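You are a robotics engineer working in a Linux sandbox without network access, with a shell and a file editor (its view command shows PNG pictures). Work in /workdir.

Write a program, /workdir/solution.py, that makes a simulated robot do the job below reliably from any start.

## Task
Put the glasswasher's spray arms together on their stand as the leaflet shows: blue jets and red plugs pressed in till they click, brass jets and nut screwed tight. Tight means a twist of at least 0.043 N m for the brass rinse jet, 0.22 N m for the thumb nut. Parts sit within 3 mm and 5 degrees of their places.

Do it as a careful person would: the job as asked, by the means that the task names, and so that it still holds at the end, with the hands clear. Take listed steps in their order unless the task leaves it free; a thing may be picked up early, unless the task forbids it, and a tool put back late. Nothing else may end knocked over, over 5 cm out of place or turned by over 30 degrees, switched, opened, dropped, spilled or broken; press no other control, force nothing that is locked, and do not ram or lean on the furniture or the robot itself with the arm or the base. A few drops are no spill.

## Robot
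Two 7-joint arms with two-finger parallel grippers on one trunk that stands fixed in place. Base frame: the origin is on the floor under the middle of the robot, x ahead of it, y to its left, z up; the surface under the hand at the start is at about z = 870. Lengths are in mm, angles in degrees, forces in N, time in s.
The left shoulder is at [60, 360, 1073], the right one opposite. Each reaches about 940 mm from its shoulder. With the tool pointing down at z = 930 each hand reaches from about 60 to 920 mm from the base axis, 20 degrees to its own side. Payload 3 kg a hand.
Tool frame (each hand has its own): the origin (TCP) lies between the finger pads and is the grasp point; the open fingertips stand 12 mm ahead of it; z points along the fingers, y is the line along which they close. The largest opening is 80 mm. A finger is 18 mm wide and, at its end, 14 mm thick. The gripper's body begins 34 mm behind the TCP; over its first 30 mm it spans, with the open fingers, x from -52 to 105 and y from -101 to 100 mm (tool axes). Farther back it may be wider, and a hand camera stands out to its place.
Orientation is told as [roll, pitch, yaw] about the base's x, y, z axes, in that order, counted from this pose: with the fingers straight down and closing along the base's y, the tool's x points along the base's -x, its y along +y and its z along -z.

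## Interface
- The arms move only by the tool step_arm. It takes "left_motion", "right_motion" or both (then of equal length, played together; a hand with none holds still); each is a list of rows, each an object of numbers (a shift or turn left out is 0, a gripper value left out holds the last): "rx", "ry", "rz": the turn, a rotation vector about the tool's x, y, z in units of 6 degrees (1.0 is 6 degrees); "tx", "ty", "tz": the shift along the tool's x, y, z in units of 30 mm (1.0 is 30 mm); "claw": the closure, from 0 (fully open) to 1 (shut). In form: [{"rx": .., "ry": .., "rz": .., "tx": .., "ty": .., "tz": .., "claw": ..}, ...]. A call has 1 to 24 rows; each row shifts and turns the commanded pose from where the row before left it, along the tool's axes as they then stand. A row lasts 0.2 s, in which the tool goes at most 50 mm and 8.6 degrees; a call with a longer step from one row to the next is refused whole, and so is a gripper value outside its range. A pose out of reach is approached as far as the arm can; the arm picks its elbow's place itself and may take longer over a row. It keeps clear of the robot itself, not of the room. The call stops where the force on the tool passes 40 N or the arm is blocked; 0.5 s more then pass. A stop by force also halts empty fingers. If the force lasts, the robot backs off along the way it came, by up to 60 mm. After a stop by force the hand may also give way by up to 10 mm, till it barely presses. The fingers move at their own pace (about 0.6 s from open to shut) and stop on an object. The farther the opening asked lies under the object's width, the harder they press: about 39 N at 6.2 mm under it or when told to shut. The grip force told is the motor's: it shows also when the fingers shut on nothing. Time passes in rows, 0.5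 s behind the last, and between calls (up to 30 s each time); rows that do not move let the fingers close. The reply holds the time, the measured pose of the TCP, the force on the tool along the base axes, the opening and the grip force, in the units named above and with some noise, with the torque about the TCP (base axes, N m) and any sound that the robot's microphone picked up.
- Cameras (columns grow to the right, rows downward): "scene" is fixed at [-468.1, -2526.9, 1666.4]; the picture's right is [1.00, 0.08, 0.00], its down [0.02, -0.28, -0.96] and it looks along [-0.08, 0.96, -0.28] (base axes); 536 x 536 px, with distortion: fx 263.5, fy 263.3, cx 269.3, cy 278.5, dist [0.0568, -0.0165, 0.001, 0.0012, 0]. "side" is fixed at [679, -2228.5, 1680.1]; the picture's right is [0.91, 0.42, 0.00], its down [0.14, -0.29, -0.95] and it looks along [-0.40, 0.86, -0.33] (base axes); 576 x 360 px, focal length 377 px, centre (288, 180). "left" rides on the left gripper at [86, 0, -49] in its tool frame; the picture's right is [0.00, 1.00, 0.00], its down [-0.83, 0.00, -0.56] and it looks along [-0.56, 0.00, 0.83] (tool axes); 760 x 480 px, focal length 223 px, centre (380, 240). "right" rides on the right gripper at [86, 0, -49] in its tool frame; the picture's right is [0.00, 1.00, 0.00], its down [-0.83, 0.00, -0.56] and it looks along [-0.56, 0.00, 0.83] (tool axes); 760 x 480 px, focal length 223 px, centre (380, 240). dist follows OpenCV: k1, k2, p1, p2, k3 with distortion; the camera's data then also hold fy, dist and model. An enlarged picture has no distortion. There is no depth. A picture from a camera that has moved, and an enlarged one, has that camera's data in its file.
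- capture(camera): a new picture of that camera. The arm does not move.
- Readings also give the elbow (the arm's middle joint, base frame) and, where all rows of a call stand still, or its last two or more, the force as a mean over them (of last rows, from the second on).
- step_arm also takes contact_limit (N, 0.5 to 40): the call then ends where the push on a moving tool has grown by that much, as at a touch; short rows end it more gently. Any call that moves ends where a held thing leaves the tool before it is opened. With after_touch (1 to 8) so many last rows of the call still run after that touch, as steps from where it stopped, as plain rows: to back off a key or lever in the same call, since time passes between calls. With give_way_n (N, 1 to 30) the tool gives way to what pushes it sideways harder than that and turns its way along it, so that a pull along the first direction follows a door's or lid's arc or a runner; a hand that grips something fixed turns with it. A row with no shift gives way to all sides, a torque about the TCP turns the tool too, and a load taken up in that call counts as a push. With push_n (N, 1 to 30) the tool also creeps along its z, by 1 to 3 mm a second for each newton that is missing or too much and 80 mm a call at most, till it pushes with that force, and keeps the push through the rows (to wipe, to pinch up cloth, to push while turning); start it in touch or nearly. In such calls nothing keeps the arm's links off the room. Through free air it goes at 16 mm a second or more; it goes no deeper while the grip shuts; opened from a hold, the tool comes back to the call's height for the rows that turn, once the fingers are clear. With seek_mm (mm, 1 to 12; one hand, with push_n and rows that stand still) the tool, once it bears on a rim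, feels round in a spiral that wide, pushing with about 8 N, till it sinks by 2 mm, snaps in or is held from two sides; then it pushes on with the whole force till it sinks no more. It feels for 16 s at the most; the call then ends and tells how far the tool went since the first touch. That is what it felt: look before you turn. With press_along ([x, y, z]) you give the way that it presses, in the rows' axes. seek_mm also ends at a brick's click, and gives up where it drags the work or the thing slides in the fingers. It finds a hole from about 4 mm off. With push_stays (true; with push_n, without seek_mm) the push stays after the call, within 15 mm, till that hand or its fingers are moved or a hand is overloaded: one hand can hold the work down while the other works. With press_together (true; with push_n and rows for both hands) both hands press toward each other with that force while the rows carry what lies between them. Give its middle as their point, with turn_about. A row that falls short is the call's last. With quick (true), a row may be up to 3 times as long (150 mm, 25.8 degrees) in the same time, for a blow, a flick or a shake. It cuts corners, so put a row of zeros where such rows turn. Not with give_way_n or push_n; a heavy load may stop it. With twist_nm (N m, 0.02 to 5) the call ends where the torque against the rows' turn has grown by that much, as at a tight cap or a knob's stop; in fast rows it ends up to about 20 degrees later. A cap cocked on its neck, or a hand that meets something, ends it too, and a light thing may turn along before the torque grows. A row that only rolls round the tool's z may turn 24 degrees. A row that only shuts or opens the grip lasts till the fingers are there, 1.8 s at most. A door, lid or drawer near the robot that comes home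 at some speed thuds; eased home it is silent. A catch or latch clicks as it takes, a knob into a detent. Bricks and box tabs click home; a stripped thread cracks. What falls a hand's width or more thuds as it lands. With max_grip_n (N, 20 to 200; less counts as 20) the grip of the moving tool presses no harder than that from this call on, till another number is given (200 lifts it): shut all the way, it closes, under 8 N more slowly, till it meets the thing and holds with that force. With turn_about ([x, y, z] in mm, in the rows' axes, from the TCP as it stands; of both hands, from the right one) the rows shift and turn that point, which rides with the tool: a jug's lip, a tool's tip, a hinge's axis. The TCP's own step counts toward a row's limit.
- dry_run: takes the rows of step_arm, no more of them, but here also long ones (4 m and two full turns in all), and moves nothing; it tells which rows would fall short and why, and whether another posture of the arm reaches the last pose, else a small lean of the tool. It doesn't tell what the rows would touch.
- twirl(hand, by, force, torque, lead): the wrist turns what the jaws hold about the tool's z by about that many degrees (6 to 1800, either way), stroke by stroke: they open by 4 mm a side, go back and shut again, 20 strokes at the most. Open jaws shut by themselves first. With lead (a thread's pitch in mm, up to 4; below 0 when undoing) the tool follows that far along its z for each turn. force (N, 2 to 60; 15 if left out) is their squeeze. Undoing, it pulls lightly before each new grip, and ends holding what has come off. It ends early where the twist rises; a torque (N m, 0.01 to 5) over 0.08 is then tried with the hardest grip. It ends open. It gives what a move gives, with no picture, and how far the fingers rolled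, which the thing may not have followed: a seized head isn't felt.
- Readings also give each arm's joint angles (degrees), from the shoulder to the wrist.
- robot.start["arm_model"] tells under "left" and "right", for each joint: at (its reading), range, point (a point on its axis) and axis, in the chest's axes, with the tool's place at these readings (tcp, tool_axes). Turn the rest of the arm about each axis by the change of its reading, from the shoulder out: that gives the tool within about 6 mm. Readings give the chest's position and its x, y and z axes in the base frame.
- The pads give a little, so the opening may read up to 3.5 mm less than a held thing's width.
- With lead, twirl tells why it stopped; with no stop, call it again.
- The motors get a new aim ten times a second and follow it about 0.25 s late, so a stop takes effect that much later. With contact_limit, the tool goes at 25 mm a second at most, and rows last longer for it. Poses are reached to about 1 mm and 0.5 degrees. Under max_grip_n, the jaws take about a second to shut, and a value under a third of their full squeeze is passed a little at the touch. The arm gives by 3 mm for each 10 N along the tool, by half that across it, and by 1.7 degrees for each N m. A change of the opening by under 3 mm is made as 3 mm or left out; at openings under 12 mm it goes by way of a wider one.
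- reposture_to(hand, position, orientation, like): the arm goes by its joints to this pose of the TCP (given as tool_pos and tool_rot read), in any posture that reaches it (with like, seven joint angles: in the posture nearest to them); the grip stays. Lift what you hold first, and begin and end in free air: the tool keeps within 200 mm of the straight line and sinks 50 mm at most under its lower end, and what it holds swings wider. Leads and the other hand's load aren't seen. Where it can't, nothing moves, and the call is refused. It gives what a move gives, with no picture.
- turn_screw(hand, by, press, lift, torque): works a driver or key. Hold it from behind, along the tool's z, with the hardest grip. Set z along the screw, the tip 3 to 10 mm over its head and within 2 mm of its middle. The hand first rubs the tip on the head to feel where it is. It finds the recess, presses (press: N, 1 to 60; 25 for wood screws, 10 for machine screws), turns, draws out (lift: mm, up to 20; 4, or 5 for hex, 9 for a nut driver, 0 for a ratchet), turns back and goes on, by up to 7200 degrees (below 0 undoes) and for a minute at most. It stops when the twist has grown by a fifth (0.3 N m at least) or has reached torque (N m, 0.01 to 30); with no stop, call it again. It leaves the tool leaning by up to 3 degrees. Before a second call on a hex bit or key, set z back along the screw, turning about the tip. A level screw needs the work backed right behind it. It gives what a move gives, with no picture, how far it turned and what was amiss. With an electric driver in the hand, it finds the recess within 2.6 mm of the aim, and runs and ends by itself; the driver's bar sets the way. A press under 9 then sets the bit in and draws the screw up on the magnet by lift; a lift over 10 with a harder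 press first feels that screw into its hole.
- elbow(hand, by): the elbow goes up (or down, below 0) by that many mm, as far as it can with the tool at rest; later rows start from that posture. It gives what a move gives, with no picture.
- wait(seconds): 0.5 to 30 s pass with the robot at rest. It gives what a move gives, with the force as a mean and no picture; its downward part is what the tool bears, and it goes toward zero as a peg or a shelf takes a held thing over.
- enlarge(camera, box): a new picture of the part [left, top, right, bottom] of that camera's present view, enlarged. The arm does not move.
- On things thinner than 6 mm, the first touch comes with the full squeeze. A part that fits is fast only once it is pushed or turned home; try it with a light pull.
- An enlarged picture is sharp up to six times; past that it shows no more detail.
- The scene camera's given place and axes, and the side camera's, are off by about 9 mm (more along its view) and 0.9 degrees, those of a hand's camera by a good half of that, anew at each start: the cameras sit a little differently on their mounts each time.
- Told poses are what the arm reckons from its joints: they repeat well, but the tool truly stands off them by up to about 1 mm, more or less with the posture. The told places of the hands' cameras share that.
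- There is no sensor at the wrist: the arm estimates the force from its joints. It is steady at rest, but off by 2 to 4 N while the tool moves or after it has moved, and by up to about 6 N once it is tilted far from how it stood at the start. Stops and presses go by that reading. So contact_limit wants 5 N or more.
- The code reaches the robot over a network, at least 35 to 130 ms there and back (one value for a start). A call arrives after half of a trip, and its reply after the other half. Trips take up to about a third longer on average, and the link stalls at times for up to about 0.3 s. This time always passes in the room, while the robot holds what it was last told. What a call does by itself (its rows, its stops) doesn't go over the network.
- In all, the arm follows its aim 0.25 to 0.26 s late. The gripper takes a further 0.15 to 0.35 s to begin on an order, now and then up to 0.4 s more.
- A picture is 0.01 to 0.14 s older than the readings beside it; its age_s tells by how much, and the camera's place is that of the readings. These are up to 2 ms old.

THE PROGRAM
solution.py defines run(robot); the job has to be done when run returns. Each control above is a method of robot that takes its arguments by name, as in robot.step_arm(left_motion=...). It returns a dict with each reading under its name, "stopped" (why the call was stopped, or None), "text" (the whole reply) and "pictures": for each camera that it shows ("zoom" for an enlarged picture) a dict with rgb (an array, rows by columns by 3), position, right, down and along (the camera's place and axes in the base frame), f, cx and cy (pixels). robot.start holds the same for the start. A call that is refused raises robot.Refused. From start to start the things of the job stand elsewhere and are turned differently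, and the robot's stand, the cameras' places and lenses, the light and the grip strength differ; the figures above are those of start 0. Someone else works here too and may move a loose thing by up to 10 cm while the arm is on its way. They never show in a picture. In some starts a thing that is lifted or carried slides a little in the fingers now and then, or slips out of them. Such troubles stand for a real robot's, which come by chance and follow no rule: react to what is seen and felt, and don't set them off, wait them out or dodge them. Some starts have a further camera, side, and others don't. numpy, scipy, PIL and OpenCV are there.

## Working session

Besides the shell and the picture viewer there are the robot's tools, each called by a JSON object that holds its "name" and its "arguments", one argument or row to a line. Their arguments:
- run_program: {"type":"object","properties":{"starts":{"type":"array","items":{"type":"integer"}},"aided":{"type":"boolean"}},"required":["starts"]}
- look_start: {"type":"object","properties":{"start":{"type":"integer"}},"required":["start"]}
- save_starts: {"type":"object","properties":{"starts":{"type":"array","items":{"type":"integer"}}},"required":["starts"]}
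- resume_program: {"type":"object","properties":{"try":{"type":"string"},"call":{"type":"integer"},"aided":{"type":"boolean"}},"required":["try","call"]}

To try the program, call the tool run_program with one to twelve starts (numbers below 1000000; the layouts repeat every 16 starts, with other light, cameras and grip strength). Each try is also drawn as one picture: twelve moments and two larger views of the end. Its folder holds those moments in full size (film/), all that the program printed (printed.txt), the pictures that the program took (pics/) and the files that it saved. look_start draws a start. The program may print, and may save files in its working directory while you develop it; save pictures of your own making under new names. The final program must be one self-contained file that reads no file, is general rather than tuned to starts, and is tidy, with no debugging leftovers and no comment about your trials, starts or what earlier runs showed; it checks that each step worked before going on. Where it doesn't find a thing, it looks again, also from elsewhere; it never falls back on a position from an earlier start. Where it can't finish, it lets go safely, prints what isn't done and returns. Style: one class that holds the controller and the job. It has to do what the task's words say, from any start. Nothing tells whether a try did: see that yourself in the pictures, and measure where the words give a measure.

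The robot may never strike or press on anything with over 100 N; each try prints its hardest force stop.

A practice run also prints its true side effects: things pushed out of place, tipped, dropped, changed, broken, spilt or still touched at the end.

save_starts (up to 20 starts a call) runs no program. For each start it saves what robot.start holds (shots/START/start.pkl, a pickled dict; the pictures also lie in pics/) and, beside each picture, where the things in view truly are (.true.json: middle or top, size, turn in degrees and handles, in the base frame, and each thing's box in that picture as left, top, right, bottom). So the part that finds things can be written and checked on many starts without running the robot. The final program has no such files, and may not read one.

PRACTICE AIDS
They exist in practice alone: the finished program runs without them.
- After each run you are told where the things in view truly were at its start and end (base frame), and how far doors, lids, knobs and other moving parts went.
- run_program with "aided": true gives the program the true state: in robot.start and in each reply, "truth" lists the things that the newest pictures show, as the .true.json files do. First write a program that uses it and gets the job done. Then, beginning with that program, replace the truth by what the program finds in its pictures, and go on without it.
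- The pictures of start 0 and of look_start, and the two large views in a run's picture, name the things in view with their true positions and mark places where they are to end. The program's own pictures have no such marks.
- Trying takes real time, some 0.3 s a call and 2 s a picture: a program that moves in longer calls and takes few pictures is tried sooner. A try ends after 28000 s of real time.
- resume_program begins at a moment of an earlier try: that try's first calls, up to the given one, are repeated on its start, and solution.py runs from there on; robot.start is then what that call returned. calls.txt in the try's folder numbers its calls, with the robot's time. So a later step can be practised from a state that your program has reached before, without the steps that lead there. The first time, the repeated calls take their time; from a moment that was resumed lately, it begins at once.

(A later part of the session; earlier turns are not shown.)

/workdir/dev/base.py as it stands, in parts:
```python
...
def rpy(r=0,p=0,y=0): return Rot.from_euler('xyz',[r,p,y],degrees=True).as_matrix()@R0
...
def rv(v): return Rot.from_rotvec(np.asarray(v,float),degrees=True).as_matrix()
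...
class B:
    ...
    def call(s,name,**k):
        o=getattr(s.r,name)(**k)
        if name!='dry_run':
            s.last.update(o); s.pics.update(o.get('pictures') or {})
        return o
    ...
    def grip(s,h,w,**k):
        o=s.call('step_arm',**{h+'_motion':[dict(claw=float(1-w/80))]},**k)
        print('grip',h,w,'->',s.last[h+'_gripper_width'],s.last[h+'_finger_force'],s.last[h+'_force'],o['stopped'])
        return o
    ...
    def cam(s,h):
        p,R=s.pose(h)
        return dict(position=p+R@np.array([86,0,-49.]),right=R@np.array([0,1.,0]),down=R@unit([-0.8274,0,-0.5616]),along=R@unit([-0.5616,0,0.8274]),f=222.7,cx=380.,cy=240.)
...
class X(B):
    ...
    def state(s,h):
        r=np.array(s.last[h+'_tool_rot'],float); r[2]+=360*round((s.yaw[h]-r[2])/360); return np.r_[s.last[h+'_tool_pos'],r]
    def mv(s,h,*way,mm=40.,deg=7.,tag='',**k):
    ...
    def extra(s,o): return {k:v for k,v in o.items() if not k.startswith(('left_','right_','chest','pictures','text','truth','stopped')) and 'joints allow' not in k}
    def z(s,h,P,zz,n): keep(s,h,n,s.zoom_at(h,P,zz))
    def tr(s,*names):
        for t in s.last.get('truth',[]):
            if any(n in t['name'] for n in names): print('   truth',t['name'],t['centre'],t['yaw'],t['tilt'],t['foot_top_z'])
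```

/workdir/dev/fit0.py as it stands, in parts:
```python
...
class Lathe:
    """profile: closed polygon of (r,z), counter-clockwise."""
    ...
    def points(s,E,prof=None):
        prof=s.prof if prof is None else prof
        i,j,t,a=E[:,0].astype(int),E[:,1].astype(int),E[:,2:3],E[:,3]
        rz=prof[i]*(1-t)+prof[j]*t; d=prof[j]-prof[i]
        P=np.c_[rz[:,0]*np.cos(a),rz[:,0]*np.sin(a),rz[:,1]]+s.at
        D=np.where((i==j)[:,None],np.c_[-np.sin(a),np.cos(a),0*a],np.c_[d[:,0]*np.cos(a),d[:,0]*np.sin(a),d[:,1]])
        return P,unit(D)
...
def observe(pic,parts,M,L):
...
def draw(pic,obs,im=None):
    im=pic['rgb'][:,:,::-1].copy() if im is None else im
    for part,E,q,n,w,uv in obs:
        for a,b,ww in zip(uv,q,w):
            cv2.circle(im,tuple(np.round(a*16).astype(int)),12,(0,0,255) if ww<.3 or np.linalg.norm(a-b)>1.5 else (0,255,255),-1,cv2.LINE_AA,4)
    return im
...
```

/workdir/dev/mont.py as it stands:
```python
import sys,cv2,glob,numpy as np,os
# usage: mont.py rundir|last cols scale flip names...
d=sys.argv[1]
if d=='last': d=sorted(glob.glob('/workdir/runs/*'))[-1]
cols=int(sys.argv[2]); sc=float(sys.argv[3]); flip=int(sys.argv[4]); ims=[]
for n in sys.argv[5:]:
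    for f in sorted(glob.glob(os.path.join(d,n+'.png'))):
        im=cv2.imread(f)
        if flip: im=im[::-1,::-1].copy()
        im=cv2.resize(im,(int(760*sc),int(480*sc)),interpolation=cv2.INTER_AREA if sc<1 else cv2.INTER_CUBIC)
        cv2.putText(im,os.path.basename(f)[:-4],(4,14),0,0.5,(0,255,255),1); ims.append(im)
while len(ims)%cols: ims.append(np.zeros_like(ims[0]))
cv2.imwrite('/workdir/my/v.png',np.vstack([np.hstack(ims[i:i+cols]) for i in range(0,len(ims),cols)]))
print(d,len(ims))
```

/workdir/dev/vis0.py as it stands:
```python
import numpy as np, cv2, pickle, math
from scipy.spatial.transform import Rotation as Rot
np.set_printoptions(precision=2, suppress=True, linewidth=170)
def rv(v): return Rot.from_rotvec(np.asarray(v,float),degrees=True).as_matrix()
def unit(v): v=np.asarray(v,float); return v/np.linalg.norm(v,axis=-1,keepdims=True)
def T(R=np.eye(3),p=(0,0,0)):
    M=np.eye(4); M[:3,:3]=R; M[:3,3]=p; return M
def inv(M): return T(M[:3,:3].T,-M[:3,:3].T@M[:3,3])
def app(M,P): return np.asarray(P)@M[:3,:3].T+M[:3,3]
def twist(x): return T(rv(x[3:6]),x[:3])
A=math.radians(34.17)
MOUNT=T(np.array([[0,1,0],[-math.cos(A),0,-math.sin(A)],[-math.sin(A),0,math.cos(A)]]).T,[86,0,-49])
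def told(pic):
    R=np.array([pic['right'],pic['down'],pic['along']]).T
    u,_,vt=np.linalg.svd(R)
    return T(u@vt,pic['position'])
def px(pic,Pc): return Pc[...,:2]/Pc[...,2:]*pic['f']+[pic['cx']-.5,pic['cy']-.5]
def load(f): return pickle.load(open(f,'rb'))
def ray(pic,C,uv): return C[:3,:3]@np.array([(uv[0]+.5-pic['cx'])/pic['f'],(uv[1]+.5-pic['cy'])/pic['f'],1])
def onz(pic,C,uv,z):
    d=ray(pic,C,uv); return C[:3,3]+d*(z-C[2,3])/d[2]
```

View /workdir/my/v.png

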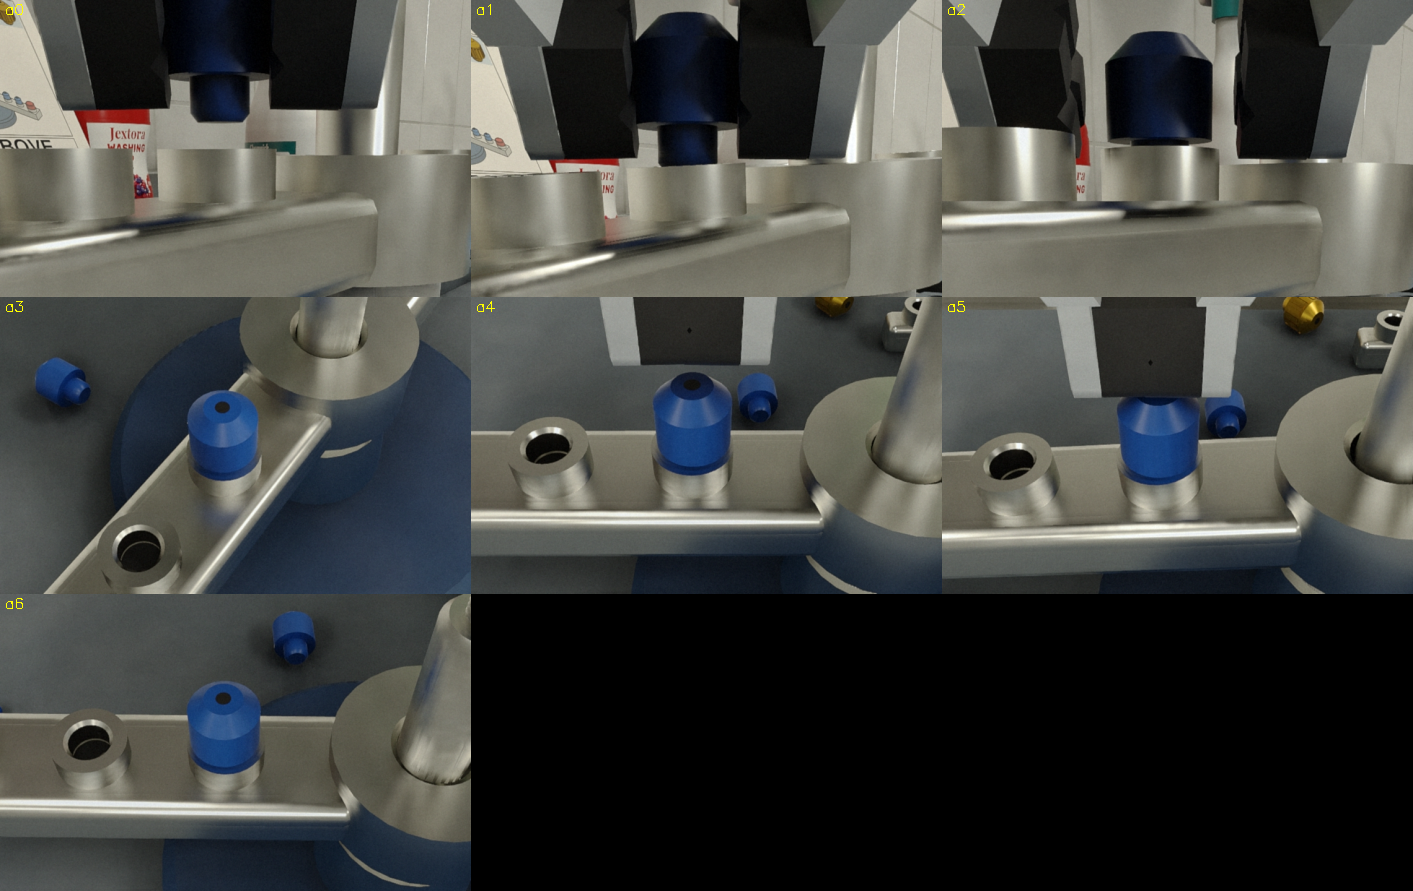

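```bash
cd /workdir && tail -5 runs/011_start0/calls.txt; cat > dev/e3.py <<'E'
def run(robot):
    b=X(robot); h='left'
    K=np.array([706,70.2,949.3])
    def press(n,name,K):
        for i in range(n):
            o=b.call('step_arm',left_motion=[dict(tz=2/30),{},{}])
            print(b.state(h),b.last[h+'_force'],o['stopped'],b.extra(o))
            if b.last[h+'_force'][2]>32 or o['stopped'] or len(b.extra(o))>2: break
        print([l for l in o['text'].split('\n') if not l.startswith(('left_','right_','chest'))])
        b.z(h,K,2,name); b.tr('wide')
    b.mv(h,[K[0],K[1],1000,0,0,0]); b.mv(h,[K[0],K[1],980]); b.mv(h,[K[0],K[1],968],mm=2)
    press(10,'b0',K)
    b.mv(h,[K[0],K[1],1030]); b.z(h,K,5,'b1'); b.tr('wide')
    b.mv(h,[707.5,160,1000]); b.mv(h,[707.5,160,965]); 
    press(16,'b2',[707,100,949])
    b.mv(h,[707.5,160,1030]); b.z(h,K,2,'b3'); b.tr('wide')
E
cat dev/base.py dev/e3.py > solution.py
```

```text
84 115.5 s step_arm
85 116.9 s step_arm
86 117.0 s enlarge
87 118.2 s step_arm
88 118.3 s enlarge
```

{"name": "resume_program", "arguments": {
  "try": "011_start0",
  "call": 88,
  "aided": true
}}

```text
start 0: the program ran to its end; ended at 157 s after 35 calls; force stops 0; side effects: none; picture: runs/012_start0/film.png
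truly, at the start (base frame, mm): thrust ring middle [710.0, -100.0, 891.0], turned -90.0 degrees; wide wash arm middle [846.0, 256.0, 889.0], turned -82.0 degrees; spacer sleeve middle [710.0, -165.0, 889.0], turned -90.0 degrees; narrow rinse arm middle [840.0, -155.0, 887.0], turned -90.0 degrees; spindle washer middle [710.0, -225.0, 888.0], turned -90.0 degrees; push-in jet middle [643.0, 241.0, 885.0], turned 26.0 degrees; push-in jet middle [633.0, 287.0, 885.0], turned 180.0 degrees; push-in jet middle [758.0, 161.0, 885.0], turned -103.0 degrees; push-in jet middle [640.0, 184.0, 885.0], turned 179.0 degrees; push-in jet middle [608.0, 220.0, 879.0], turned -159.0 degrees; push-in jet middle [794.0, 54.0, 885.0], turned 173.0 degrees; flush plug middle [715.0, 325.0, 889.0], turned -90.0 degrees; flush plug middle [770.0, 325.0, 889.0], turned -90.0 degrees; brass rinse jet middle [863.0, 14.0, 885.0], turned -146.0 degrees; brass rinse jet middle [929.0, -193.0, 877.0], turned -35.0 degrees; brass rinse jet middle [622.0, -242.0, 885.0], turned -81.0 degrees
truly, at the end (base frame, mm): thrust ring middle [705.0, 24.0, 922.0], turned -93.0 degrees; wide wash arm middle [705.0, 24.0, 937.0], turned -92.0 degrees; spacer sleeve middle [710.0, -165.0, 889.0], turned -90.0 degrees; narrow rinse arm middle [840.0, -156.0, 887.0], turned -90.0 degrees; spindle washer middle [710.0, -225.0, 888.0], turned -90.0 degrees; push-in jet middle [707.0, 70.0, 953.0], turned 96.0 degrees; push-in jet middle [631.0, 282.0, 886.0], turned -110.0 degrees; push-in jet middle [755.0, 156.0, 886.0], turned -122.0 degrees; push-in jet middle [635.0, 188.0, 886.0], turned 141.0 degrees; push-in jet middle [608.0, 220.0, 879.0], turned -159.0 degrees; push-in jet middle [794.0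, 48.0, 886.0], turned -87.0 degrees; flush plug middle [715.0, 325.0, 889.0], turned -90.0 degrees; flush plug middle [770.0, 325.0, 889.0], turned -90.0 degrees; brass rinse jet middle [867.0, 9.0, 886.0], turned -54.0 degrees; brass rinse jet middle [929.0, -193.0, 877.0], turned -35.0 degrees; brass rinse jet middle [616.0, -243.0, 886.0], turned -172.0 degrees
ime_s': 128.6}
[709.   71.3 972.   -0.5  -0.8   0.1] [-5.4, 5.0, 28.7] None {'time_s': 129.8}
[709.   71.3 971.9  -0.6  -1.    0.1] [-4.7, 5.1, 31.9] None {'time_s': 131.1}
[709.1  71.3 971.9  -0.6  -1.1   0.1] [-5.1, 5.3, 35.1] None {'time_s': 132.3}
['time_s: 132.3', "left joints allow a turn about the tool's z of: [240.0, -110.0]"]
   truth wide wash arm [705.0, 24.0, 938.0] -95.0 5 [915.0, 962.0]
 mv left [ 706.    70.2 1030.    -0.6   -1.1    0.1] err [ -1.2  -1.6 -20.4   0.5   1.   -0.1] F [0.1, 1.8, 0.4] w 0.0 None {'time_s': 133.6}
   truth wide wash arm [705.0, 24.0, 937.0] -93.0 0 [926.0, 949.0]
 mv left [ 707.5  160.  1000.    -0.1   -0.1    0. ] err [ 0.4  0.1  0.2 -0.1  0.   0. ] F [-1.3, 0.1, 1.5] w 0.0 None {'time_s': 135.2}
 mv left [707.5 160.  965.   -0.2  -0.1   0. ] err [-0.4  0.4 -0.2  0.1  0.1  0. ] F [-1.3, 2.0, 1.8] w 0.0 None {'time_s': 136.2}
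[707.3 160.3 962.4  -0.1   0.    0. ] [-1.6, 1.5, 2.8] None {'time_s': 137.4}
[707.4 160.4 961.6  -0.1   0.    0. ] [-1.6, 2.0, 3.1] None {'time_s': 138.6}
[707.5 160.5 959.3  -0.1   0.    0. ] [-2.8, 1.9, 3.1] None {'time_s': 139.8}
[707.4 160.5 957.3  -0.1   0.    0. ] [-2.0, 3.0, 2.6] None {'time_s': 141.0}
[707.5 160.4 955.5  -0.1   0.    0. ] [-1.7, 3.0, 2.3] None {'time_s': 142.2}
[707.4 160.5 953.5  -0.1   0.    0. ] [-1.4, 1.9, 2.9] None {'time_s': 143.5}
[707.6 160.6 952.9  -0.2  -0.1   0. ] [-1.9, 2.3, 5.4] None {'time_s': 144.7}
[707.7 160.6 952.5  -0.2  -0.3   0.1] [-1.3, 2.9, 7.8] None {'time_s': 145.9}
[708.  160.2 951.8  -0.3  -0.4   0. ] [-1.7, 3.2, 10.8] None {'time_s': 147.1}
[708.4 160.2 951.4  -0.4  -0.5   0. ] [-2.0, 3.6, 13.5] None {'time_s': 148.3}
[708.9 160.4 951.   -0.4  -0.5  -0.1] [-2.1, 3.5, 15.3] None {'time_s': 149.5}
[708.9 160.4 950.6  -0.5  -0.6   0. ] [-1.9, 3.8, 18.4] None {'time_s': 150.7}
[709.  160.5 950.4  -0.5  -0.7  -0.1] [-2.2, 4.2, 20.4] None {'time_s': 151.9}
[709.4 160.4 949.1  -0.5  -0.7  -0.1] [-2.1, 3.8, 21.8] None {'time_s': 153.2}
[709.8 160.5 948.6  -0.5  -0.7  -0.1] [-2.8, 4.4, 24.5] None {'time_s': 154.4}
[709.5 161.2 947.8  -0.6  -0.8   0. ] [-2.4, 4.5, 26.1] None {'time_s': 155.6}
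['time_s: 155.6', "left joints allow a turn about the tool's z of: [250.0, -130.0]"]
   truth wide wash arm [705.0, 25.0, 940.0] -94.0 7 [910.0, 969.0]
 mv left [ 707.5  160.  1030.    -0.6   -0.8    0. ] err [ -1.   -1.3 -14.3   0.5   0.7   0. ] F [0.3, -0.7, -1.0] w 0.0 None {'time_s': 157.2}
   truth wide wash arm [705.0, 24.0, 937.0] -92.0 0 [926.0, 949.0]
```

```bash
cd /workdir && cut -c1-230 runs/012_start0/printed.txt | head -50; python dev/mont.py last 2 0.8 1 'b?'
```

```text
 mv left [ 706.    70.2 1000.     0.     0.     0. ] err [ 0.5  0.4 -0.5 -0.1  0.   0. ] F [-0.9, 0.0, 1.7] w 0.0 None {'time_s': 119.3}
 mv left [706.   70.2 980.   -0.1   0.    0. ] err [-0.5 -0.4  0.7  0.  -0.1  0. ] F [-3.3, 0.9, 2.8] w 0.0 None {'time_s': 120.4}
 mv left [706.   70.2 968.   -0.1  -0.1   0. ] err [ 1.3  0.9  5.5 -0.1 -0.1  0. ] F [-4.5, 2.8, 12.1] w 0.0 None {'time_s': 122.6}
[707.4  71.  973.   -0.3  -0.4   0.1] [-4.3, 3.0, 15.2] None {'time_s': 123.8}
[707.7  71.2 972.6  -0.3  -0.4   0. ] [-4.8, 4.2, 17.2] None {'time_s': 125.0, 'heard': 'snap'}
[708.1  71.2 972.5  -0.3  -0.5   0.1] [-5.0, 5.5, 19.8] None {'time_s': 126.2}
[708.2  71.2 972.4  -0.3  -0.6   0.1] [-4.8, 5.9, 22.7] None {'time_s': 127.4}
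[708.6  71.1 972.3  -0.4  -0.7   0.1] [-5.2, 6.2, 25.8] None {'time_s': 128.6}
[709.   71.3 972.   -0.5  -0.8   0.1] [-5.4, 5.0, 28.7] None {'time_s': 129.8}
[709.   71.3 971.9  -0.6  -1.    0.1] [-4.7, 5.1, 31.9] None {'time_s': 131.1}
[709.1  71.3 971.9  -0.6  -1.1   0.1] [-5.1, 5.3, 35.1] None {'time_s': 132.3}
['time_s: 132.3', "left joints allow a turn about the tool's z of: [240.0, -110.0]"]
   truth wide wash arm [705.0, 24.0, 938.0] -95.0 5 [915.0, 962.0]
 mv left [ 706.    70.2 1030.    -0.6   -1.1    0.1] err [ -1.2  -1.6 -20.4   0.5   1.   -0.1] F [0.1, 1.8, 0.4] w 0.0 None {'time_s': 133.6}
   truth wide wash arm [705.0, 24.0, 937.0] -93.0 0 [926.0, 949.0]
 mv left [ 707.5  160.  1000.    -0.1   -0.1    0. ] err [ 0.4  0.1  0.2 -0.1  0.   0. ] F [-1.3, 0.1, 1.5] w 0.0 None {'time_s': 135.2}
 mv left [707.5 160.  965.   -0.2  -0.1   0. ] err [-0.4  0.4 -0.2  0.1  0.1  0. ] F [-1.3, 2.0, 1.8] w 0.0 None {'time_s': 136.2}
[707.3 160.3 962.4  -0.1   0.    0. ] [-1.6, 1.5, 2.8] None {'time_s': 137.4}
[707.4 160.4 961.6  -0.1   0.    0. ] [-1.6, 2.0, 3.1] None {'time_s': 138.6}
[707.5 160.5 959.3  -0.1   0.    0. ] [-2.8, 1.9, 3.1] None {'time_s': 139.8}
[707.4 160.5 957.3  -0.1   0.    0. ] [-2.0, 3.0, 2.6] None {'time_s': 141.0}
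[707.5 160.4 955.5  -0.1   0.    0. ] [-1.7, 3.0, 2.3] None {'time_s': 142.2}
[707.4 160.5 953.5  -0.1   0.    0. ] [-1.4, 1.9, 2.9] None {'time_s': 143.5}
[707.6 160.6 952.9  -0.2  -0.1   0. ] [-1.9, 2.3, 5.4] None {'time_s': 144.7}
[707.7 160.6 952.5  -0.2  -0.3   0.1] [-1.3, 2.9, 7.8] None {'time_s': 145.9}
[708.  160.2 951.8  -0.3  -0.4   0. ] [-1.7, 3.2, 10.8] None {'time_s': 147.1}
[708.4 160.2 951.4  -0.4  -0.5   0. ] [-2.0, 3.6, 13.5] None {'time_s': 148.3}
[708.9 160.4 951.   -0.4  -0.5  -0.1] [-2.1, 3.5, 15.3] None {'time_s': 149.5}
[708.9 160.4 950.6  -0.5  -0.6   0. ] [-1.9, 3.8, 18.4] None {'time_s': 150.7}
[709.  160.5 950.4  -0.5  -0.7  -0.1] [-2.2, 4.2, 20.4] None {'time_s': 151.9}
[709.4 160.4 949.1  -0.5  -0.7  -0.1] [-2.1, 3.8, 21.8] None {'time_s': 153.2}
[709.8 160.5 948.6  -0.5  -0.7  -0.1] [-2.8, 4.4, 24.5] None {'time_s': 154.4}
[709.5 161.2 947.8  -0.6  -0.8   0. ] [-2.4, 4.5, 26.1] None {'time_s': 155.6}
['time_s: 155.6', "left joints allow a turn about the tool's z of: [250.0, -130.0]"]
   truth wide wash arm [705.0, 25.0, 940.0] -94.0 7 [910.0, 969.0]
 mv left [ 707.5  160.  1030.    -0.6   -0.8    0. ] err [ -1.   -1.3 -14.3   0.5   0.7   0. ] F [0.3, -0.7, -1.0] w 0.0 None {'time_s': 157.2}
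   truth wide wash arm [705.0, 24.0, 937.0] -92.0 0 [926.0, 949.0]
/workdir/runs/012_start0 4
```

View /workdir/my/v.png

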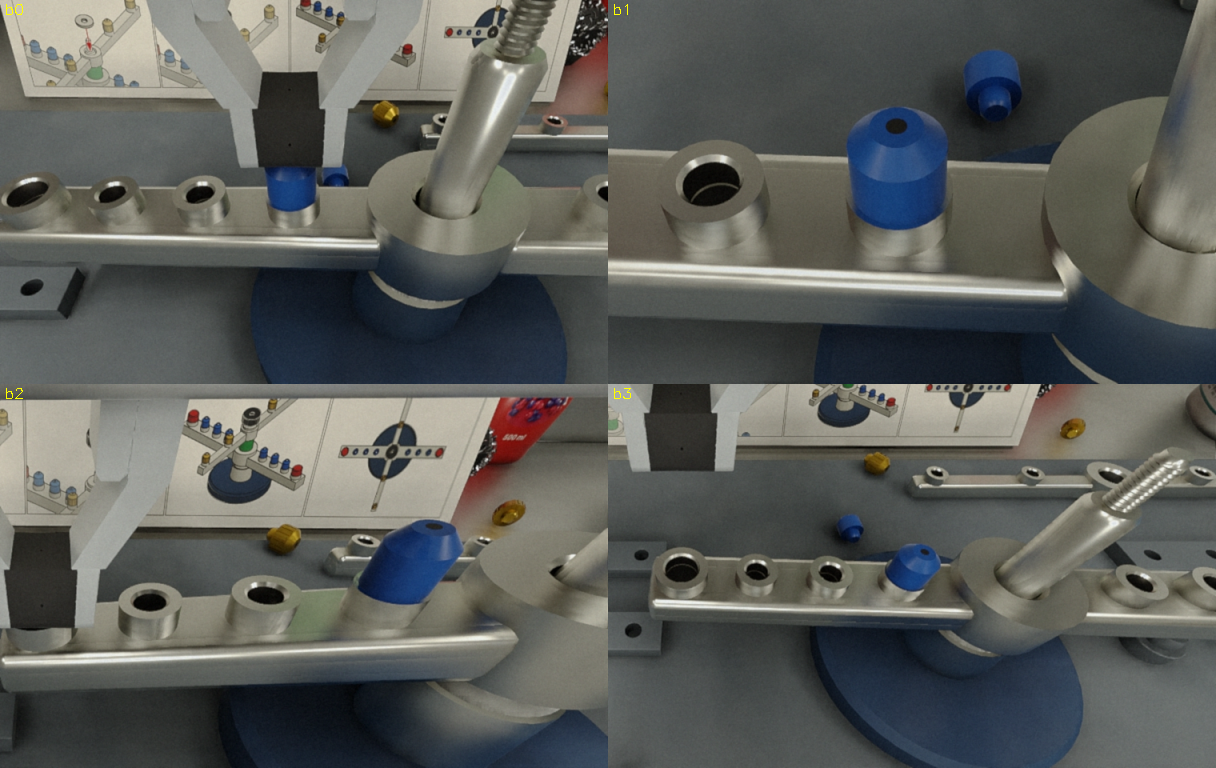

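```bash
cd /workdir && ls my | head -80 && python - <<'E'
import cv2
a=cv2.imread('/workdir/start0/pics/000_left.png'); b=cv2.imread('/workdir/start0/pics/000_right.png')
print(a.shape)
import numpy as np
cv2.imwrite('/workdir/my/v.png',np.vstack([cv2.resize(a,None,fx=1.6,fy=1.6),cv2.resize(b,None,fx=1.6,fy=1.6)]))
E
```

```text
starts0.png
starts1.png
starts2.png
starts3.png
v.png
v2.png
v3.png
va.png
vb.png
vc.png
(480, 760, 3)
```

View /workdir/my/v.png

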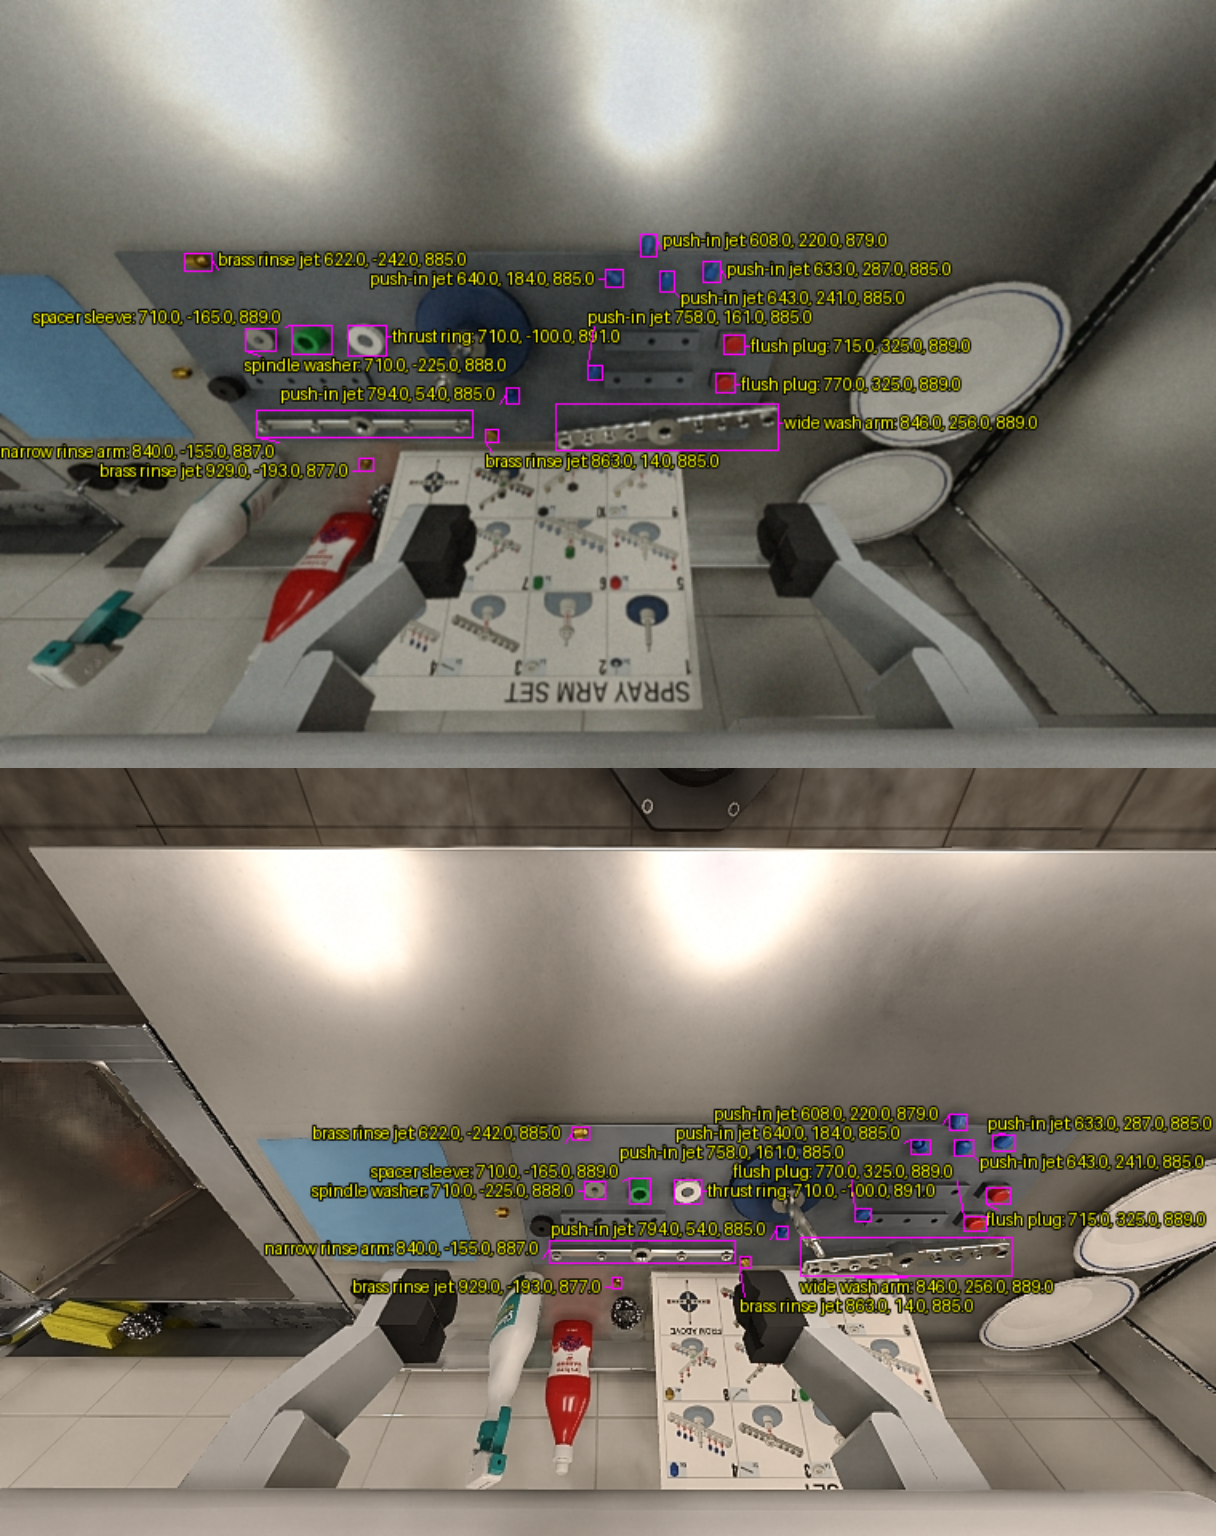

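```bash
cd /workdir && tail -2 runs/012_start0/calls.txt; cat > dev/e4.py <<'E'
BRASS=[(0,-5.5),(3,-5.5),(4,-4.3),(4,0),(7.5,0),(7.5,10),(4,13.5),(0,13.5)]
def shot(b,h,P,zz,n):
    b.z(h,P,zz,n); return load(n+'.pkl')
def fit(pics,parts,pose,x0,sig,Ls,name):
    X=np.array(x0,float)
    for L in Ls:
        obs=[observe(p,parts,inv(cam(p))@pose(X),L) for p in pics]
        def res(x):
            o=[(x-x0)/sig*3]
            for k,p in enumerate(pics):
                M=inv(cam(p))@pose(x)
                for part,E,q,nn,w,uv in obs[k]:
                    r=((px(p,app(M,part.points(E)[0]))-q)*nn).sum(1); o.append(w*r/(1+(r/(L/4))**2)**.35)
            return np.concatenate(o)
        X=least_squares(res,X,max_nfev=8).x
    cv2.imwrite(name+'f.png',draw(pics[0],observe(pics[0],parts,inv(cam(pics[0]))@pose(X),3))); print('fit',name,X); return X
def narrow(b,h,P,name,g=90):
    p=shot(b,h,P,2,name)
    hub=[(8.5,0),(17,0),(17,16),(10,16),(8.5,14.5)]; sock=[(4.35,11),(7.5,11),(7.5,18.7),(5,18.7),(4.35,18)]
    parts=[Lathe(hub,skip=(0,1))]+[Lathe(sock,(s*d,0,0),skip=(0,1)) for s in(1,-1) for d in (62,132)]
    pose=lambda x:T(rv([0,0,x[3]])@rv([0,x[4],0]),x[:3])
    return pose(fit([p],parts,pose,np.array([705.3,25,970,g,0]),np.array([.2,.2,.2,3,3]),(16,10,6,4,3),name))
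def run(robot):
    b=X(robot); h='left'; S=np.array([705.3,25.0])
    arc=lambda g,z:[S[0]+120*math.cos(math.radians(g)),S[1]+120*math.sin(math.radians(g)),z,0,0,g-180]
    b.grip(h,36); b.mv(h,arc(88,1000)); b.mv(h,arc(88,945),contact_limit=6); b.grip(h,25)
    b.mv(h,*[arc(g,945) for g in np.linspace(88,135,12)[1:]]); b.z(h,[*S,949],1.3,'c0'); b.grip(h,36); b.mv(h,arc(135,1030)); b.tr('wide')
    b.mv(h,[400,330,1150,0,0,0]); h='right'
    b.grip(h,38); b.mv(h,[710,-165,1000,0,0,30]); b.mv(h,[710,-165,925]); b.mv(h,[710,-165,902],contact_limit=6); b.grip(h,15)
    b.mv(h,[710,-165,1050]); b.mv(h,[*S,1050]); b.mv(h,[*S,1035]); b.mv(h,[*S,975],contact_limit=8); b.grip(h,38); b.mv(h,[*S,1050]); b.tr('sleeve')
    rot=[0,-20,65]; R=rpy(*rot); G=np.array([840,-155.5,888])-R@[0,0,6]
    b.grip(h,44); b.mv(h,[780,-200,1050]); b.mv(h,[*(G+[0,0,90]),*rot]); b.mv(h,[*(G+[0,0,20])]); b.z(h,G,2,'c1'); b.mv(h,[*G],contact_limit=8)
    b.grip(h,20); b.mv(h,[*(G+[0,0,30])],mm=10); b.z(h,b.pose(h)[0],2,'c2'); b.tr('narrow')
    G=np.array([*S,980])-R@[0,0,6]
    b.mv(h,[820,-160,1060],mm=25); b.mv(h,[*(G+[0,0,65])],mm=25); b.mv(h,[*(G+[0,0,42])]); b.z(h,b.pose(h)[0],3,'c3')
    b.mv(h,[*(G+[0,0,1])],contact_limit=8); b.grip(h,44); b.mv(h,[*(G+[0,0,70])]); b.tr('narrow','wide')
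    b.mv(h,[690,-60,1080,0,0,0]); N=narrow(b,h,[705,-40,988],'c4')
    rot=[0,50,-82]; R=rpy(*rot); d=np.array([math.cos(math.radians(-82)),math.sin(math.radians(-82)),0]); O=np.array([616,-243,885.5])-3.75*d
    G=O-R@[1,0,12]
    b.grip(h,26); b.mv(h,[600,-240,1050],[*(G+[0,0,80]),*rot]); b.mv(h,[*(G+[0,0,20])]); p=shot(b,h,O,5,'c5')
    pose=lambda x:T(rv([0,0,x[3]])@rv([0,90,0]),x[:3]); parts=[Lathe(BRASS)]
    x=fit([p],parts,pose,np.r_[O,-82],np.array([2,2,.1,5]),(30,20,12,8,5,3),'c5')
    rot=[0,50,x[3]]; R=rpy(*rot); G=x[:3]-R@[2.6,0,12.9]; print('lowest',(G+R@[-8.75,0,12.3])[2])
    b.mv(h,[*(G+[0,0,12]),*rot]); b.mv(h,[*G],contact_limit=6); b.grip(h,5); b.mv(h,[*(G+[0,0,130])])
    b.mv(h,[660,-120,1040,0,-40,40]); p=shot(b,h,b.pose(h)[0]+b.pose(h)[1]@[0,0,9],6,'c6'); Tt=T(p['tool'][1],p['tool'][0])
    x=fit([p],parts,lambda x:Tt@T(rv([0,x[3],0])@rv([x[4],0,0]),x[:3]),np.array([2.6,0,12.9,-140,0]),np.array([2,1,2,2,2]),(30,20,12,8,5,3),'c6')
    rot=[0,-180-x[3],40]; R=rpy(*rot); K=app(N,[-62,0,18.7]); G=K-R@x[:3]; print('K',K)
    b.mv(h,[*(G+[0,0,30]),*rot]); b.mv(h,[*(G+[0,0,9])]); b.z(h,K,5,'d0')
    b.mv(h,[*(G+[0,0,1.5])],mm=1,contact_limit=5,tag='touch'); b.z(h,K,5,'d1')
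    b.grip(h,22); b.z(h,K,5,'d2'); b.tr('brass','narrow')
    b.mv(h,[*(G+[0,0,45])]); b.mv(h,[K[0],K[1],1050,0,0,0]); b.z(h,K,4,'d3')
E
cat > dev/mk.sh <<'E'
cd /workdir; (cat dev/base.py; cat dev/vis0.py; grep -v '^from vis0' dev/fit0.py; cat dev/$1.py) > solution.py
E
sh dev/mk.sh e4
```

```text
122 157.2 s step_arm
123 157.2 s enlarge
```

{"name": "resume_program", "arguments": {
  "try": "012_start0",
  "call": 123,
  "aided": true
}}

```text
start 0: the program ran to its end; ended at 249 s after 58 calls; force stops 0; side effects: none; picture: runs/013_start0/film.png
truly, at the start (base frame, mm): thrust ring middle [710.0, -100.0, 891.0], turned -90.0 degrees; wide wash arm middle [846.0, 256.0, 889.0], turned -82.0 degrees; spacer sleeve middle [710.0, -165.0, 889.0], turned -90.0 degrees; narrow rinse arm middle [840.0, -155.0, 887.0], turned -90.0 degrees; spindle washer middle [710.0, -225.0, 888.0], turned -90.0 degrees; push-in jet middle [643.0, 241.0, 885.0], turned 26.0 degrees; push-in jet middle [633.0, 287.0, 885.0], turned 180.0 degrees; push-in jet middle [758.0, 161.0, 885.0], turned -103.0 degrees; push-in jet middle [640.0, 184.0, 885.0], turned 179.0 degrees; push-in jet middle [608.0, 220.0, 879.0], turned -159.0 degrees; push-in jet middle [794.0, 54.0, 885.0], turned 173.0 degrees; flush plug middle [715.0, 325.0, 889.0], turned -90.0 degrees; flush plug middle [770.0, 325.0, 889.0], turned -90.0 degrees; brass rinse jet middle [863.0, 14.0, 885.0], turned -146.0 degrees; brass rinse jet middle [929.0, -193.0, 877.0], turned -35.0 degrees; brass rinse jet middle [622.0, -242.0, 885.0], turned -81.0 degrees
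truly, at the end (base frame, mm): wide wash arm middle [706.0, 24.0, 937.0], turned -45.0 degrees; spacer sleeve middle [705.0, 24.0, 959.0], turned -89.0 degrees; narrow rinse arm middle [705.0, 25.0, 979.0], turned -90.0 degrees; spindle washer middle [710.0, -225.0, 888.0], turned -90.0 degrees; push-in jet middle [673.0, 57.0, 953.0], turned 143.0 degrees; push-in jet middle [631.0, 282.0, 886.0], turned -110.0 degrees; push-in jet middle [755.0, 156.0, 886.0], turned -122.0 degrees; push-in jet middle [635.0, 188.0, 886.0], turned 141.0 degrees; push-in jet middle [608.0, 220.0, 879.0], turned -159.0 degrees; push-in jet middle [794.0, 48.0, 886.0], turned -87.0 degrees; flush plug middle [715.0, 325.0, 889.0], turned -90.0 degrees; flush plug middle [770.0, 325.0, 889.0], turned -90.0 degrees; brass rinse jet middle [867.0, 9.0, 886.0], turned -54.0 degrees; brass rinse jet middle [929.0, -193.0, 877.0], turned -35.0 degrees; brass rinse jet middle [705.0, -37.0, 997.0], turned -83.0 degrees; brass rinse jet middle [764.0, -363.0, 877.0], turned 91.0 degrees
4.0, 937.0] -45.0 0 [926.0, 949.0]
   truth narrow rinse arm [705.0, 25.0, 979.0] -90.0 0 [970.0, 989.0]
 mv right [ 690.  -60. 1080.    0.    0.    0.] err [ 0.2  0.2  0.3 -0.1 -0.2 -0.1] F [0.1, 1.2, -0.2] w 44.3 None {'time_s': 218.9}
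fit c4 [705.08  24.86 969.87  90.01  -0.1 ]
grip right 26 -> 26.5 0.0 [0.3, 1.2, -0.3] None
 mv right [ 616.85 -249.03  972.45    0.     50.    -82.  ] err [-0.35 -0.67  0.35 -0.3   0.1   0.  ] F [-0.2, 0.6, -0.2] w 26.5 None {'time_s': 225.5}
 mv right [ 616.85 -249.03  912.45   -0.3    50.1   -82.  ] err [0.15 0.13 0.35 0.1  0.   0.1 ] F [-0.7, -0.1, -1.7] w 26.5 None {'time_s': 226.7}
fit c5 [ 615.94 -239.59  885.49  -81.99]
lowest 877.186026179721
 mv right [ 617.55 -251.03  903.8     0.     50.    -81.99] err [ 0.25 -0.07  0.3  -0.2   0.1  -0.41] F [0.7, -1.5, -1.6] w 26.5 None {'time_s': 227.9}
 mv right [ 617.55 -251.03  891.8    -0.2    50.1   -82.4 ] err [ 0.35 -0.37  0.6   0.1   0.    0.1 ] F [0.2, -0.5, -1.4] w 26.5 None {'time_s': 229.1}
grip right 5 -> 13.8 34.9 [0.5, -0.1, 0.1] None
 mv right [ 617.55 -251.03 1021.8     0.     50.1   -82.2 ] err [-0.45  0.53 -0.7  -0.2   0.   -0.1 ] F [0.4, 0.0, -1.8] w 13.8 None {'time_s': 231.9}
 mv right [ 660. -120. 1040.    0.  -40.   40.] err [-0.8  0.4 -1.1 -0.6  0.2  0. ] F [-2.9, 0.4, -0.4] w 13.8 None {'time_s': 237.2}
fit c6 [   3.18    0.68   12.92 -140.21   -0.11]
K [705.09 -37.17 988.46]
 mv right [ 701.06  -41.44 1030.42    0.    -39.79   40.  ] err [ 0.14  0.34  0.58  0.   -0.31  0.2 ] F [-2.8, -0.2, -2.0] w 13.8 None {'time_s': 238.8}
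 mv right [ 701.06  -41.44 1009.42    0.    -40.1    40.2 ] err [-0.16  0.24  0.58  0.    0.    0.  ] F [-1.1, 0.0, 0.2] w 13.8 None {'time_s': 239.8}
touch mv right [ 701.06  -41.44 1001.92    0.    -40.1    40.2 ] err [ 0.04 -0.56  2.18  0.1  -0.2  -0.2 ] F [-2.0, -1.4, 2.7] w 13.8 None {'time_s': 242.6}
grip right 22 -> 21.9 0.1 [-2.5, 0.7, -0.9] None
   truth narrow rinse arm [705.0, 25.0, 979.0] -90.0 0 [970.0, 989.0]
   truth brass rinse jet [867.0, 9.0, 886.0] -54.0 90 [875.0, 896.0]
   truth brass rinse jet [929.0, -193.0, 877.0] -35.0 90 [870.0, 885.0]
   truth brass rinse jet [705.0, -37.0, 997.0] -83.0 0 [987.0, 1006.0]
 mv right [ 701.06  -41.44 1045.42    0.    -40.2    40.1 ] err [-0.16  0.74 -1.72  0.    0.    0.  ] F [-2.3, -0.9, -2.8] w 21.9 None {'time_s': 246.0}
 mv right [ 705.09  -37.17 1050.      0.      0.      0.  ] err [ 0.01 -0.73 -1.4  -0.2   0.5   0.2 ] F [0.1, 1.9, 0.9] w 21.9 None {'time_s': 248.7}
```

```bash
cd /workdir; cut -c1-200 runs/013_start0/printed.txt | head -70; python dev/mont.py last 3 0.62 1 c0 c1 c2 c3 c4f c5f c6f 'd?'; tail -1 runs/013_start0/calls.txt
```

```text
grip left 36 -> 35.9 0.1 [0.3, -0.6, -1.0] None
 mv left [ 709.49  144.93 1000.      0.      0.    -92.  ] err [-0.19 -0.53  0.1  -0.1   0.4   0.  ] F [-0.1, 1.1, -0.3] w 35.9 None {'time_s': 162.3}
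 mv left [709.49 144.93 945.     0.     0.   -92.  ] err [-0.19 -0.43  0.3   0.   -0.2   0.2 ] F [-0.7, 0.8, -0.3] w 35.9 None {'time_s': 165.2}
grip left 25 -> 27.8 19.9 [-0.7, 0.9, -0.3] None
 mv left [620.45 109.85 945.     0.     0.   -45.  ] err [ 0.65  0.55  0.1   0.1  -0.3  -0.2 ] F [-0.4, 1.5, 0.5] w 27.8 None {'time_s': 171.4}
grip left 36 -> 35.9 0.1 [0.1, 1.0, 0.4] None
 mv left [ 620.45  109.85 1030.      0.      0.    -45.  ] err [ 0.35 -0.05  0.    0.    0.3  -0.2 ] F [-0.7, 3.1, 1.5] w 35.9 None {'time_s': 174.5}
   truth wide wash arm [706.0, 24.0, 937.0] -45.0 0 [926.0, 949.0]
 mv left [ 400.  330. 1150.    0.    0.    0.] err [-0.5  0.  -0.5 -0.2 -0.2  0. ] F [0.9, 1.8, 0.5] w 35.9 None {'time_s': 177.1}
grip right 38 -> 38.1 0.0 [1.4, 1.3, -0.4] None
 mv right [ 710. -165. 1000.    0.    0.   30.] err [ 0.3  0.1 -0.2 -0.1  0.1  0.1] F [-1.6, 0.5, -0.8] w 38.1 None {'time_s': 181.1}
 mv right [ 710.  -165.   925.    -0.1    0.1   30.1] err [ 0.   0.2  0.3  0.  -0.1 -0.1] F [0.8, 2.2, -0.6] w 38.1 None {'time_s': 182.3}
 mv right [ 710.  -165.   902.    -0.1    0.    30. ] err [-0.2  0.2 -0.7  0.   0.   0. ] F [-0.2, 0.3, -0.3] w 38.1 None {'time_s': 184.0}
grip right 15 -> 26.2 39.1 [-0.2, 0.3, -0.1] None
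 mv right [ 710.  -165.  1050.    -0.1    0.    30. ] err [-0.4 -0.1  0.9  0.   0.   0. ] F [0.1, 2.3, -0.7] w 26.2 None {'time_s': 186.6}
 mv right [ 705.3   25.  1050.    -0.1    0.    30. ] err [ 0.5 -0.4 -0.2  0.   0.   0.1] F [1.3, 2.1, -1.1] w 26.2 None {'time_s': 188.6}
 mv right [ 705.3   25.  1035.    -0.1    0.    30.1] err [ 0.5 -0.6  0.1  0.   0.  -0.1] F [-0.7, 1.1, 0.0] w 26.2 None {'time_s': 189.6}
 mv right [705.3  25.  975.   -0.1   0.   30. ] err [ 0.  -0.8  0.1 -0.1  0.   0. ] F [3.0, 0.0, 1.3] w 26.2 None {'time_s': 192.7}
grip right 38 -> 38.1 0.0 [-0.6, 1.6, 0.1] None
 mv right [ 705.3   25.  1050.    -0.2    0.    30. ] err [ 0.1 -0.1  1.   0.2  0.   0. ] F [1.3, 0.5, 0.7] w 38.1 None {'time_s': 194.9}
   truth spacer sleeve [705.0, 24.0, 959.0] -90.0 0 [948.0, 970.0]
grip right 44 -> 44.0 0.1 [1.3, 1.1, 1.2] None
 mv right [ 780.  -200.  1050.     0.     0.1   30. ] err [0.2 0.4 0.2 0.  0.  0. ] F [0.1, 2.1, 0.5] w 44.0 None {'time_s': 197.9}
 mv right [ 839.13 -157.36  983.64    0.    -20.     65.  ] err [ 0.47  0.06 -0.04  0.1  -0.1   0.  ] F [-0.2, 0.0, -0.4] w 44.0 None {'time_s': 199.9}
 mv right [ 839.13 -157.36  913.64    0.1   -20.1    65.  ] err [-0.53  0.46 -0.24  0.   -0.1  -0.1 ] F [-0.7, 1.0, 0.2] w 44.0 None {'time_s': 201.1}
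 mv right [ 839.13 -157.36  893.64    0.1   -20.2    64.9 ] err [0.67 0.46 0.56 0.   0.   0.  ] F [-1.5, 0.9, 0.3] w 44.0 None {'time_s': 202.8}
grip right 20 -> 33.5 38.7 [-0.9, 0.8, -1.1] None
 mv right [ 839.13 -157.36  923.64    0.    -20.2    64.9 ] err [ 0.17 -1.04 -0.14  0.1   0.1   0.  ] F [-0.6, -0.3, -1.1] w 33.5 None {'time_s': 205.4}
   truth narrow rinse arm [840.0, -156.0, 917.0] -90.0 0 [907.0, 926.0]
 mv right [ 820.  -160.  1060.     0.1  -20.1   64.9] err [-0.3  0.8  0.3  0.  -0.1  0.1] F [0.4, 1.4, -2.0] w 33.5 None {'time_s': 207.6}
 mv right [ 704.43   23.14 1050.64    0.1   -20.2    65.  ] err [ 0.17  0.06 -1.04  0.    0.   -0.1 ] F [-0.7, -0.2, -1.3] w 33.5 None {'time_s': 210.2}
 mv right [ 704.43   23.14 1027.64    0.1   -20.2    64.9 ] err [-0.03 -0.14 -0.44  0.    0.    0.1 ] F [-0.9, -0.3, -3.0] w 33.5 None {'time_s': 211.2}
 mv right [704.43  23.14 986.64   0.1  -20.2   65.  ] err [ 0.17 -0.04  0.76  0.    0.    0.  ] F [-0.1, 0.8, -1.9] w 33.5 None {'time_s': 213.6}
grip right 44 -> 44.3 0.0 [-0.3, 0.8, 0.3] None
 mv right [ 704.43   23.14 1055.64    0.1   -20.2    65.  ] err [ 0.07 -0.14 -0.44  0.    0.   -0.1 ] F [-1.4, 0.7, -1.0] w 44.3 None {'time_s': 216.1}
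   truth wide wash arm [706.0, 24.0, 937.0] -45.0 0 [926.0, 949.0]
   truth narrow rinse arm [705.0, 25.0, 979.0] -90.0 0 [970.0, 989.0]
 mv right [ 690.  -60. 1080.    0.    0.    0.] err [ 0.2  0.2  0.3 -0.1 -0.2 -0.1] F [0.1, 1.2, -0.2] w 44.3 None {'time_s': 218.9}
fit c4 [705.08  24.86 969.87  90.01  -0.1 ]
grip right 26 -> 26.5 0.0 [0.3, 1.2, -0.3] None
 mv right [ 616.85 -249.03  972.45    0.     50.    -82.  ] err [-0.35 -0.67  0.35 -0.3   0.1   0.  ] F [-0.2, 0.6, -0.2] w 26.5 None {'time_s': 225.5}
 mv right [ 616.85 -249.03  912.45   -0.3    50.1   -82.  ] err [0.15 0.13 0.35 0.1  0.   0.1 ] F [-0.7, -0.1, -1.7] w 26.5 None {'time_s': 226.7}
fit c5 [ 615.94 -239.59  885.49  -81.99]
lowest 877.186026179721
 mv right [ 617.55 -251.03  903.8     0.     50.    -81.99] err [ 0.25 -0.07  0.3  -0.2   0.1  -0.41] F [0.7, -1.5, -1.6] w 26.5 None {'time_s': 227.9}
 mv right [ 617.55 -251.03  891.8    -0.2    50.1   -82.4 ] err [ 0.35 -0.37  0.6   0.1   0.    0.1 ] F [0.2, -0.5, -1.4] w 26.5 None {'time_s': 229.1}
grip right 5 -> 13.8 34.9 [0.5, -0.1, 0.1] None
 mv right [ 617.55 -251.03 1021.8     0.     50.1   -82.2 ] err [-0.45  0.53 -0.7  -0.2   0.   -0.1 ] F [0.4, 0.0, -1.8] w 13.8 None {'time_s': 231.9}
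 mv right [ 660. -120. 1040.    0.  -40.   40.] err [-0.8  0.4 -1.1 -0.6  0.2  0. ] F [-2.9, 0.4, -0.4] w 13.8 None {'time_s': 237.2}
fit c6 [   3.18    0.68   12.92 -140.21   -0.11]
K [705.09 -37.17 988.46]
 mv right [ 701.06  -41.44 1030.42    0.    -39.79   40.  ] err [ 0.14  0.34  0.58  0.   -0.31  0.2 ] F [-2.8, -0.2, -2.0] w 13.8 None {'time_s': 238.8}
 mv right [ 701.06  -41.44 1009.42    0.    -40.1    40.2 ] err [-0.16  0.24  0.58  0.    0.    0.  ] F [-1.1, 0.0, 0.2] w 13.8 None {'time_s': 239.8}
touch mv right [ 701.06  -41.44 1001.92    0.    -40.1    40.2 ] err [ 0.04 -0.56  2.18  0.1  -0.2  -0.2 ] F [-2.0, -1.4, 2.7] w 13.8 None {'time_s': 242.6}
grip right 22 -> 21.9 0.1 [-2.5, 0.7, -0.9] None
   truth narrow rinse arm [705.0, 25.0, 979.0] -90.0 0 [970.0, 989.0]
   truth brass rinse jet [867.0, 9.0, 886.0] -54.0 90 [875.0, 896.0]
   truth brass rinse jet [929.0, -193.0, 877.0] -35.0 90 [870.0, 885.0]
   truth brass rinse jet [705.0, -37.0, 997.0] -83.0 0 [987.0, 1006.0]
 mv right [ 701.06  -41.44 1045.42    0.    -40.2    40.1 ] err [-0.16  0.74 -1.72  0.    0.    0.  ] F [-2.3, -0.9, -2.8] w 21.9 None {'time_s': 246.0}
 mv right [ 705.09  -37.17 1050.      0.      0.      0.  ] err [ 0.01 -0.73 -1.4  -0.2   0.5   0.2 ] F [0.1, 1.9, 0.9] w 21.9 None {'time_s': 248.7}
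/workdir/runs/013_start0 12
181 248.8 s enlarge
```

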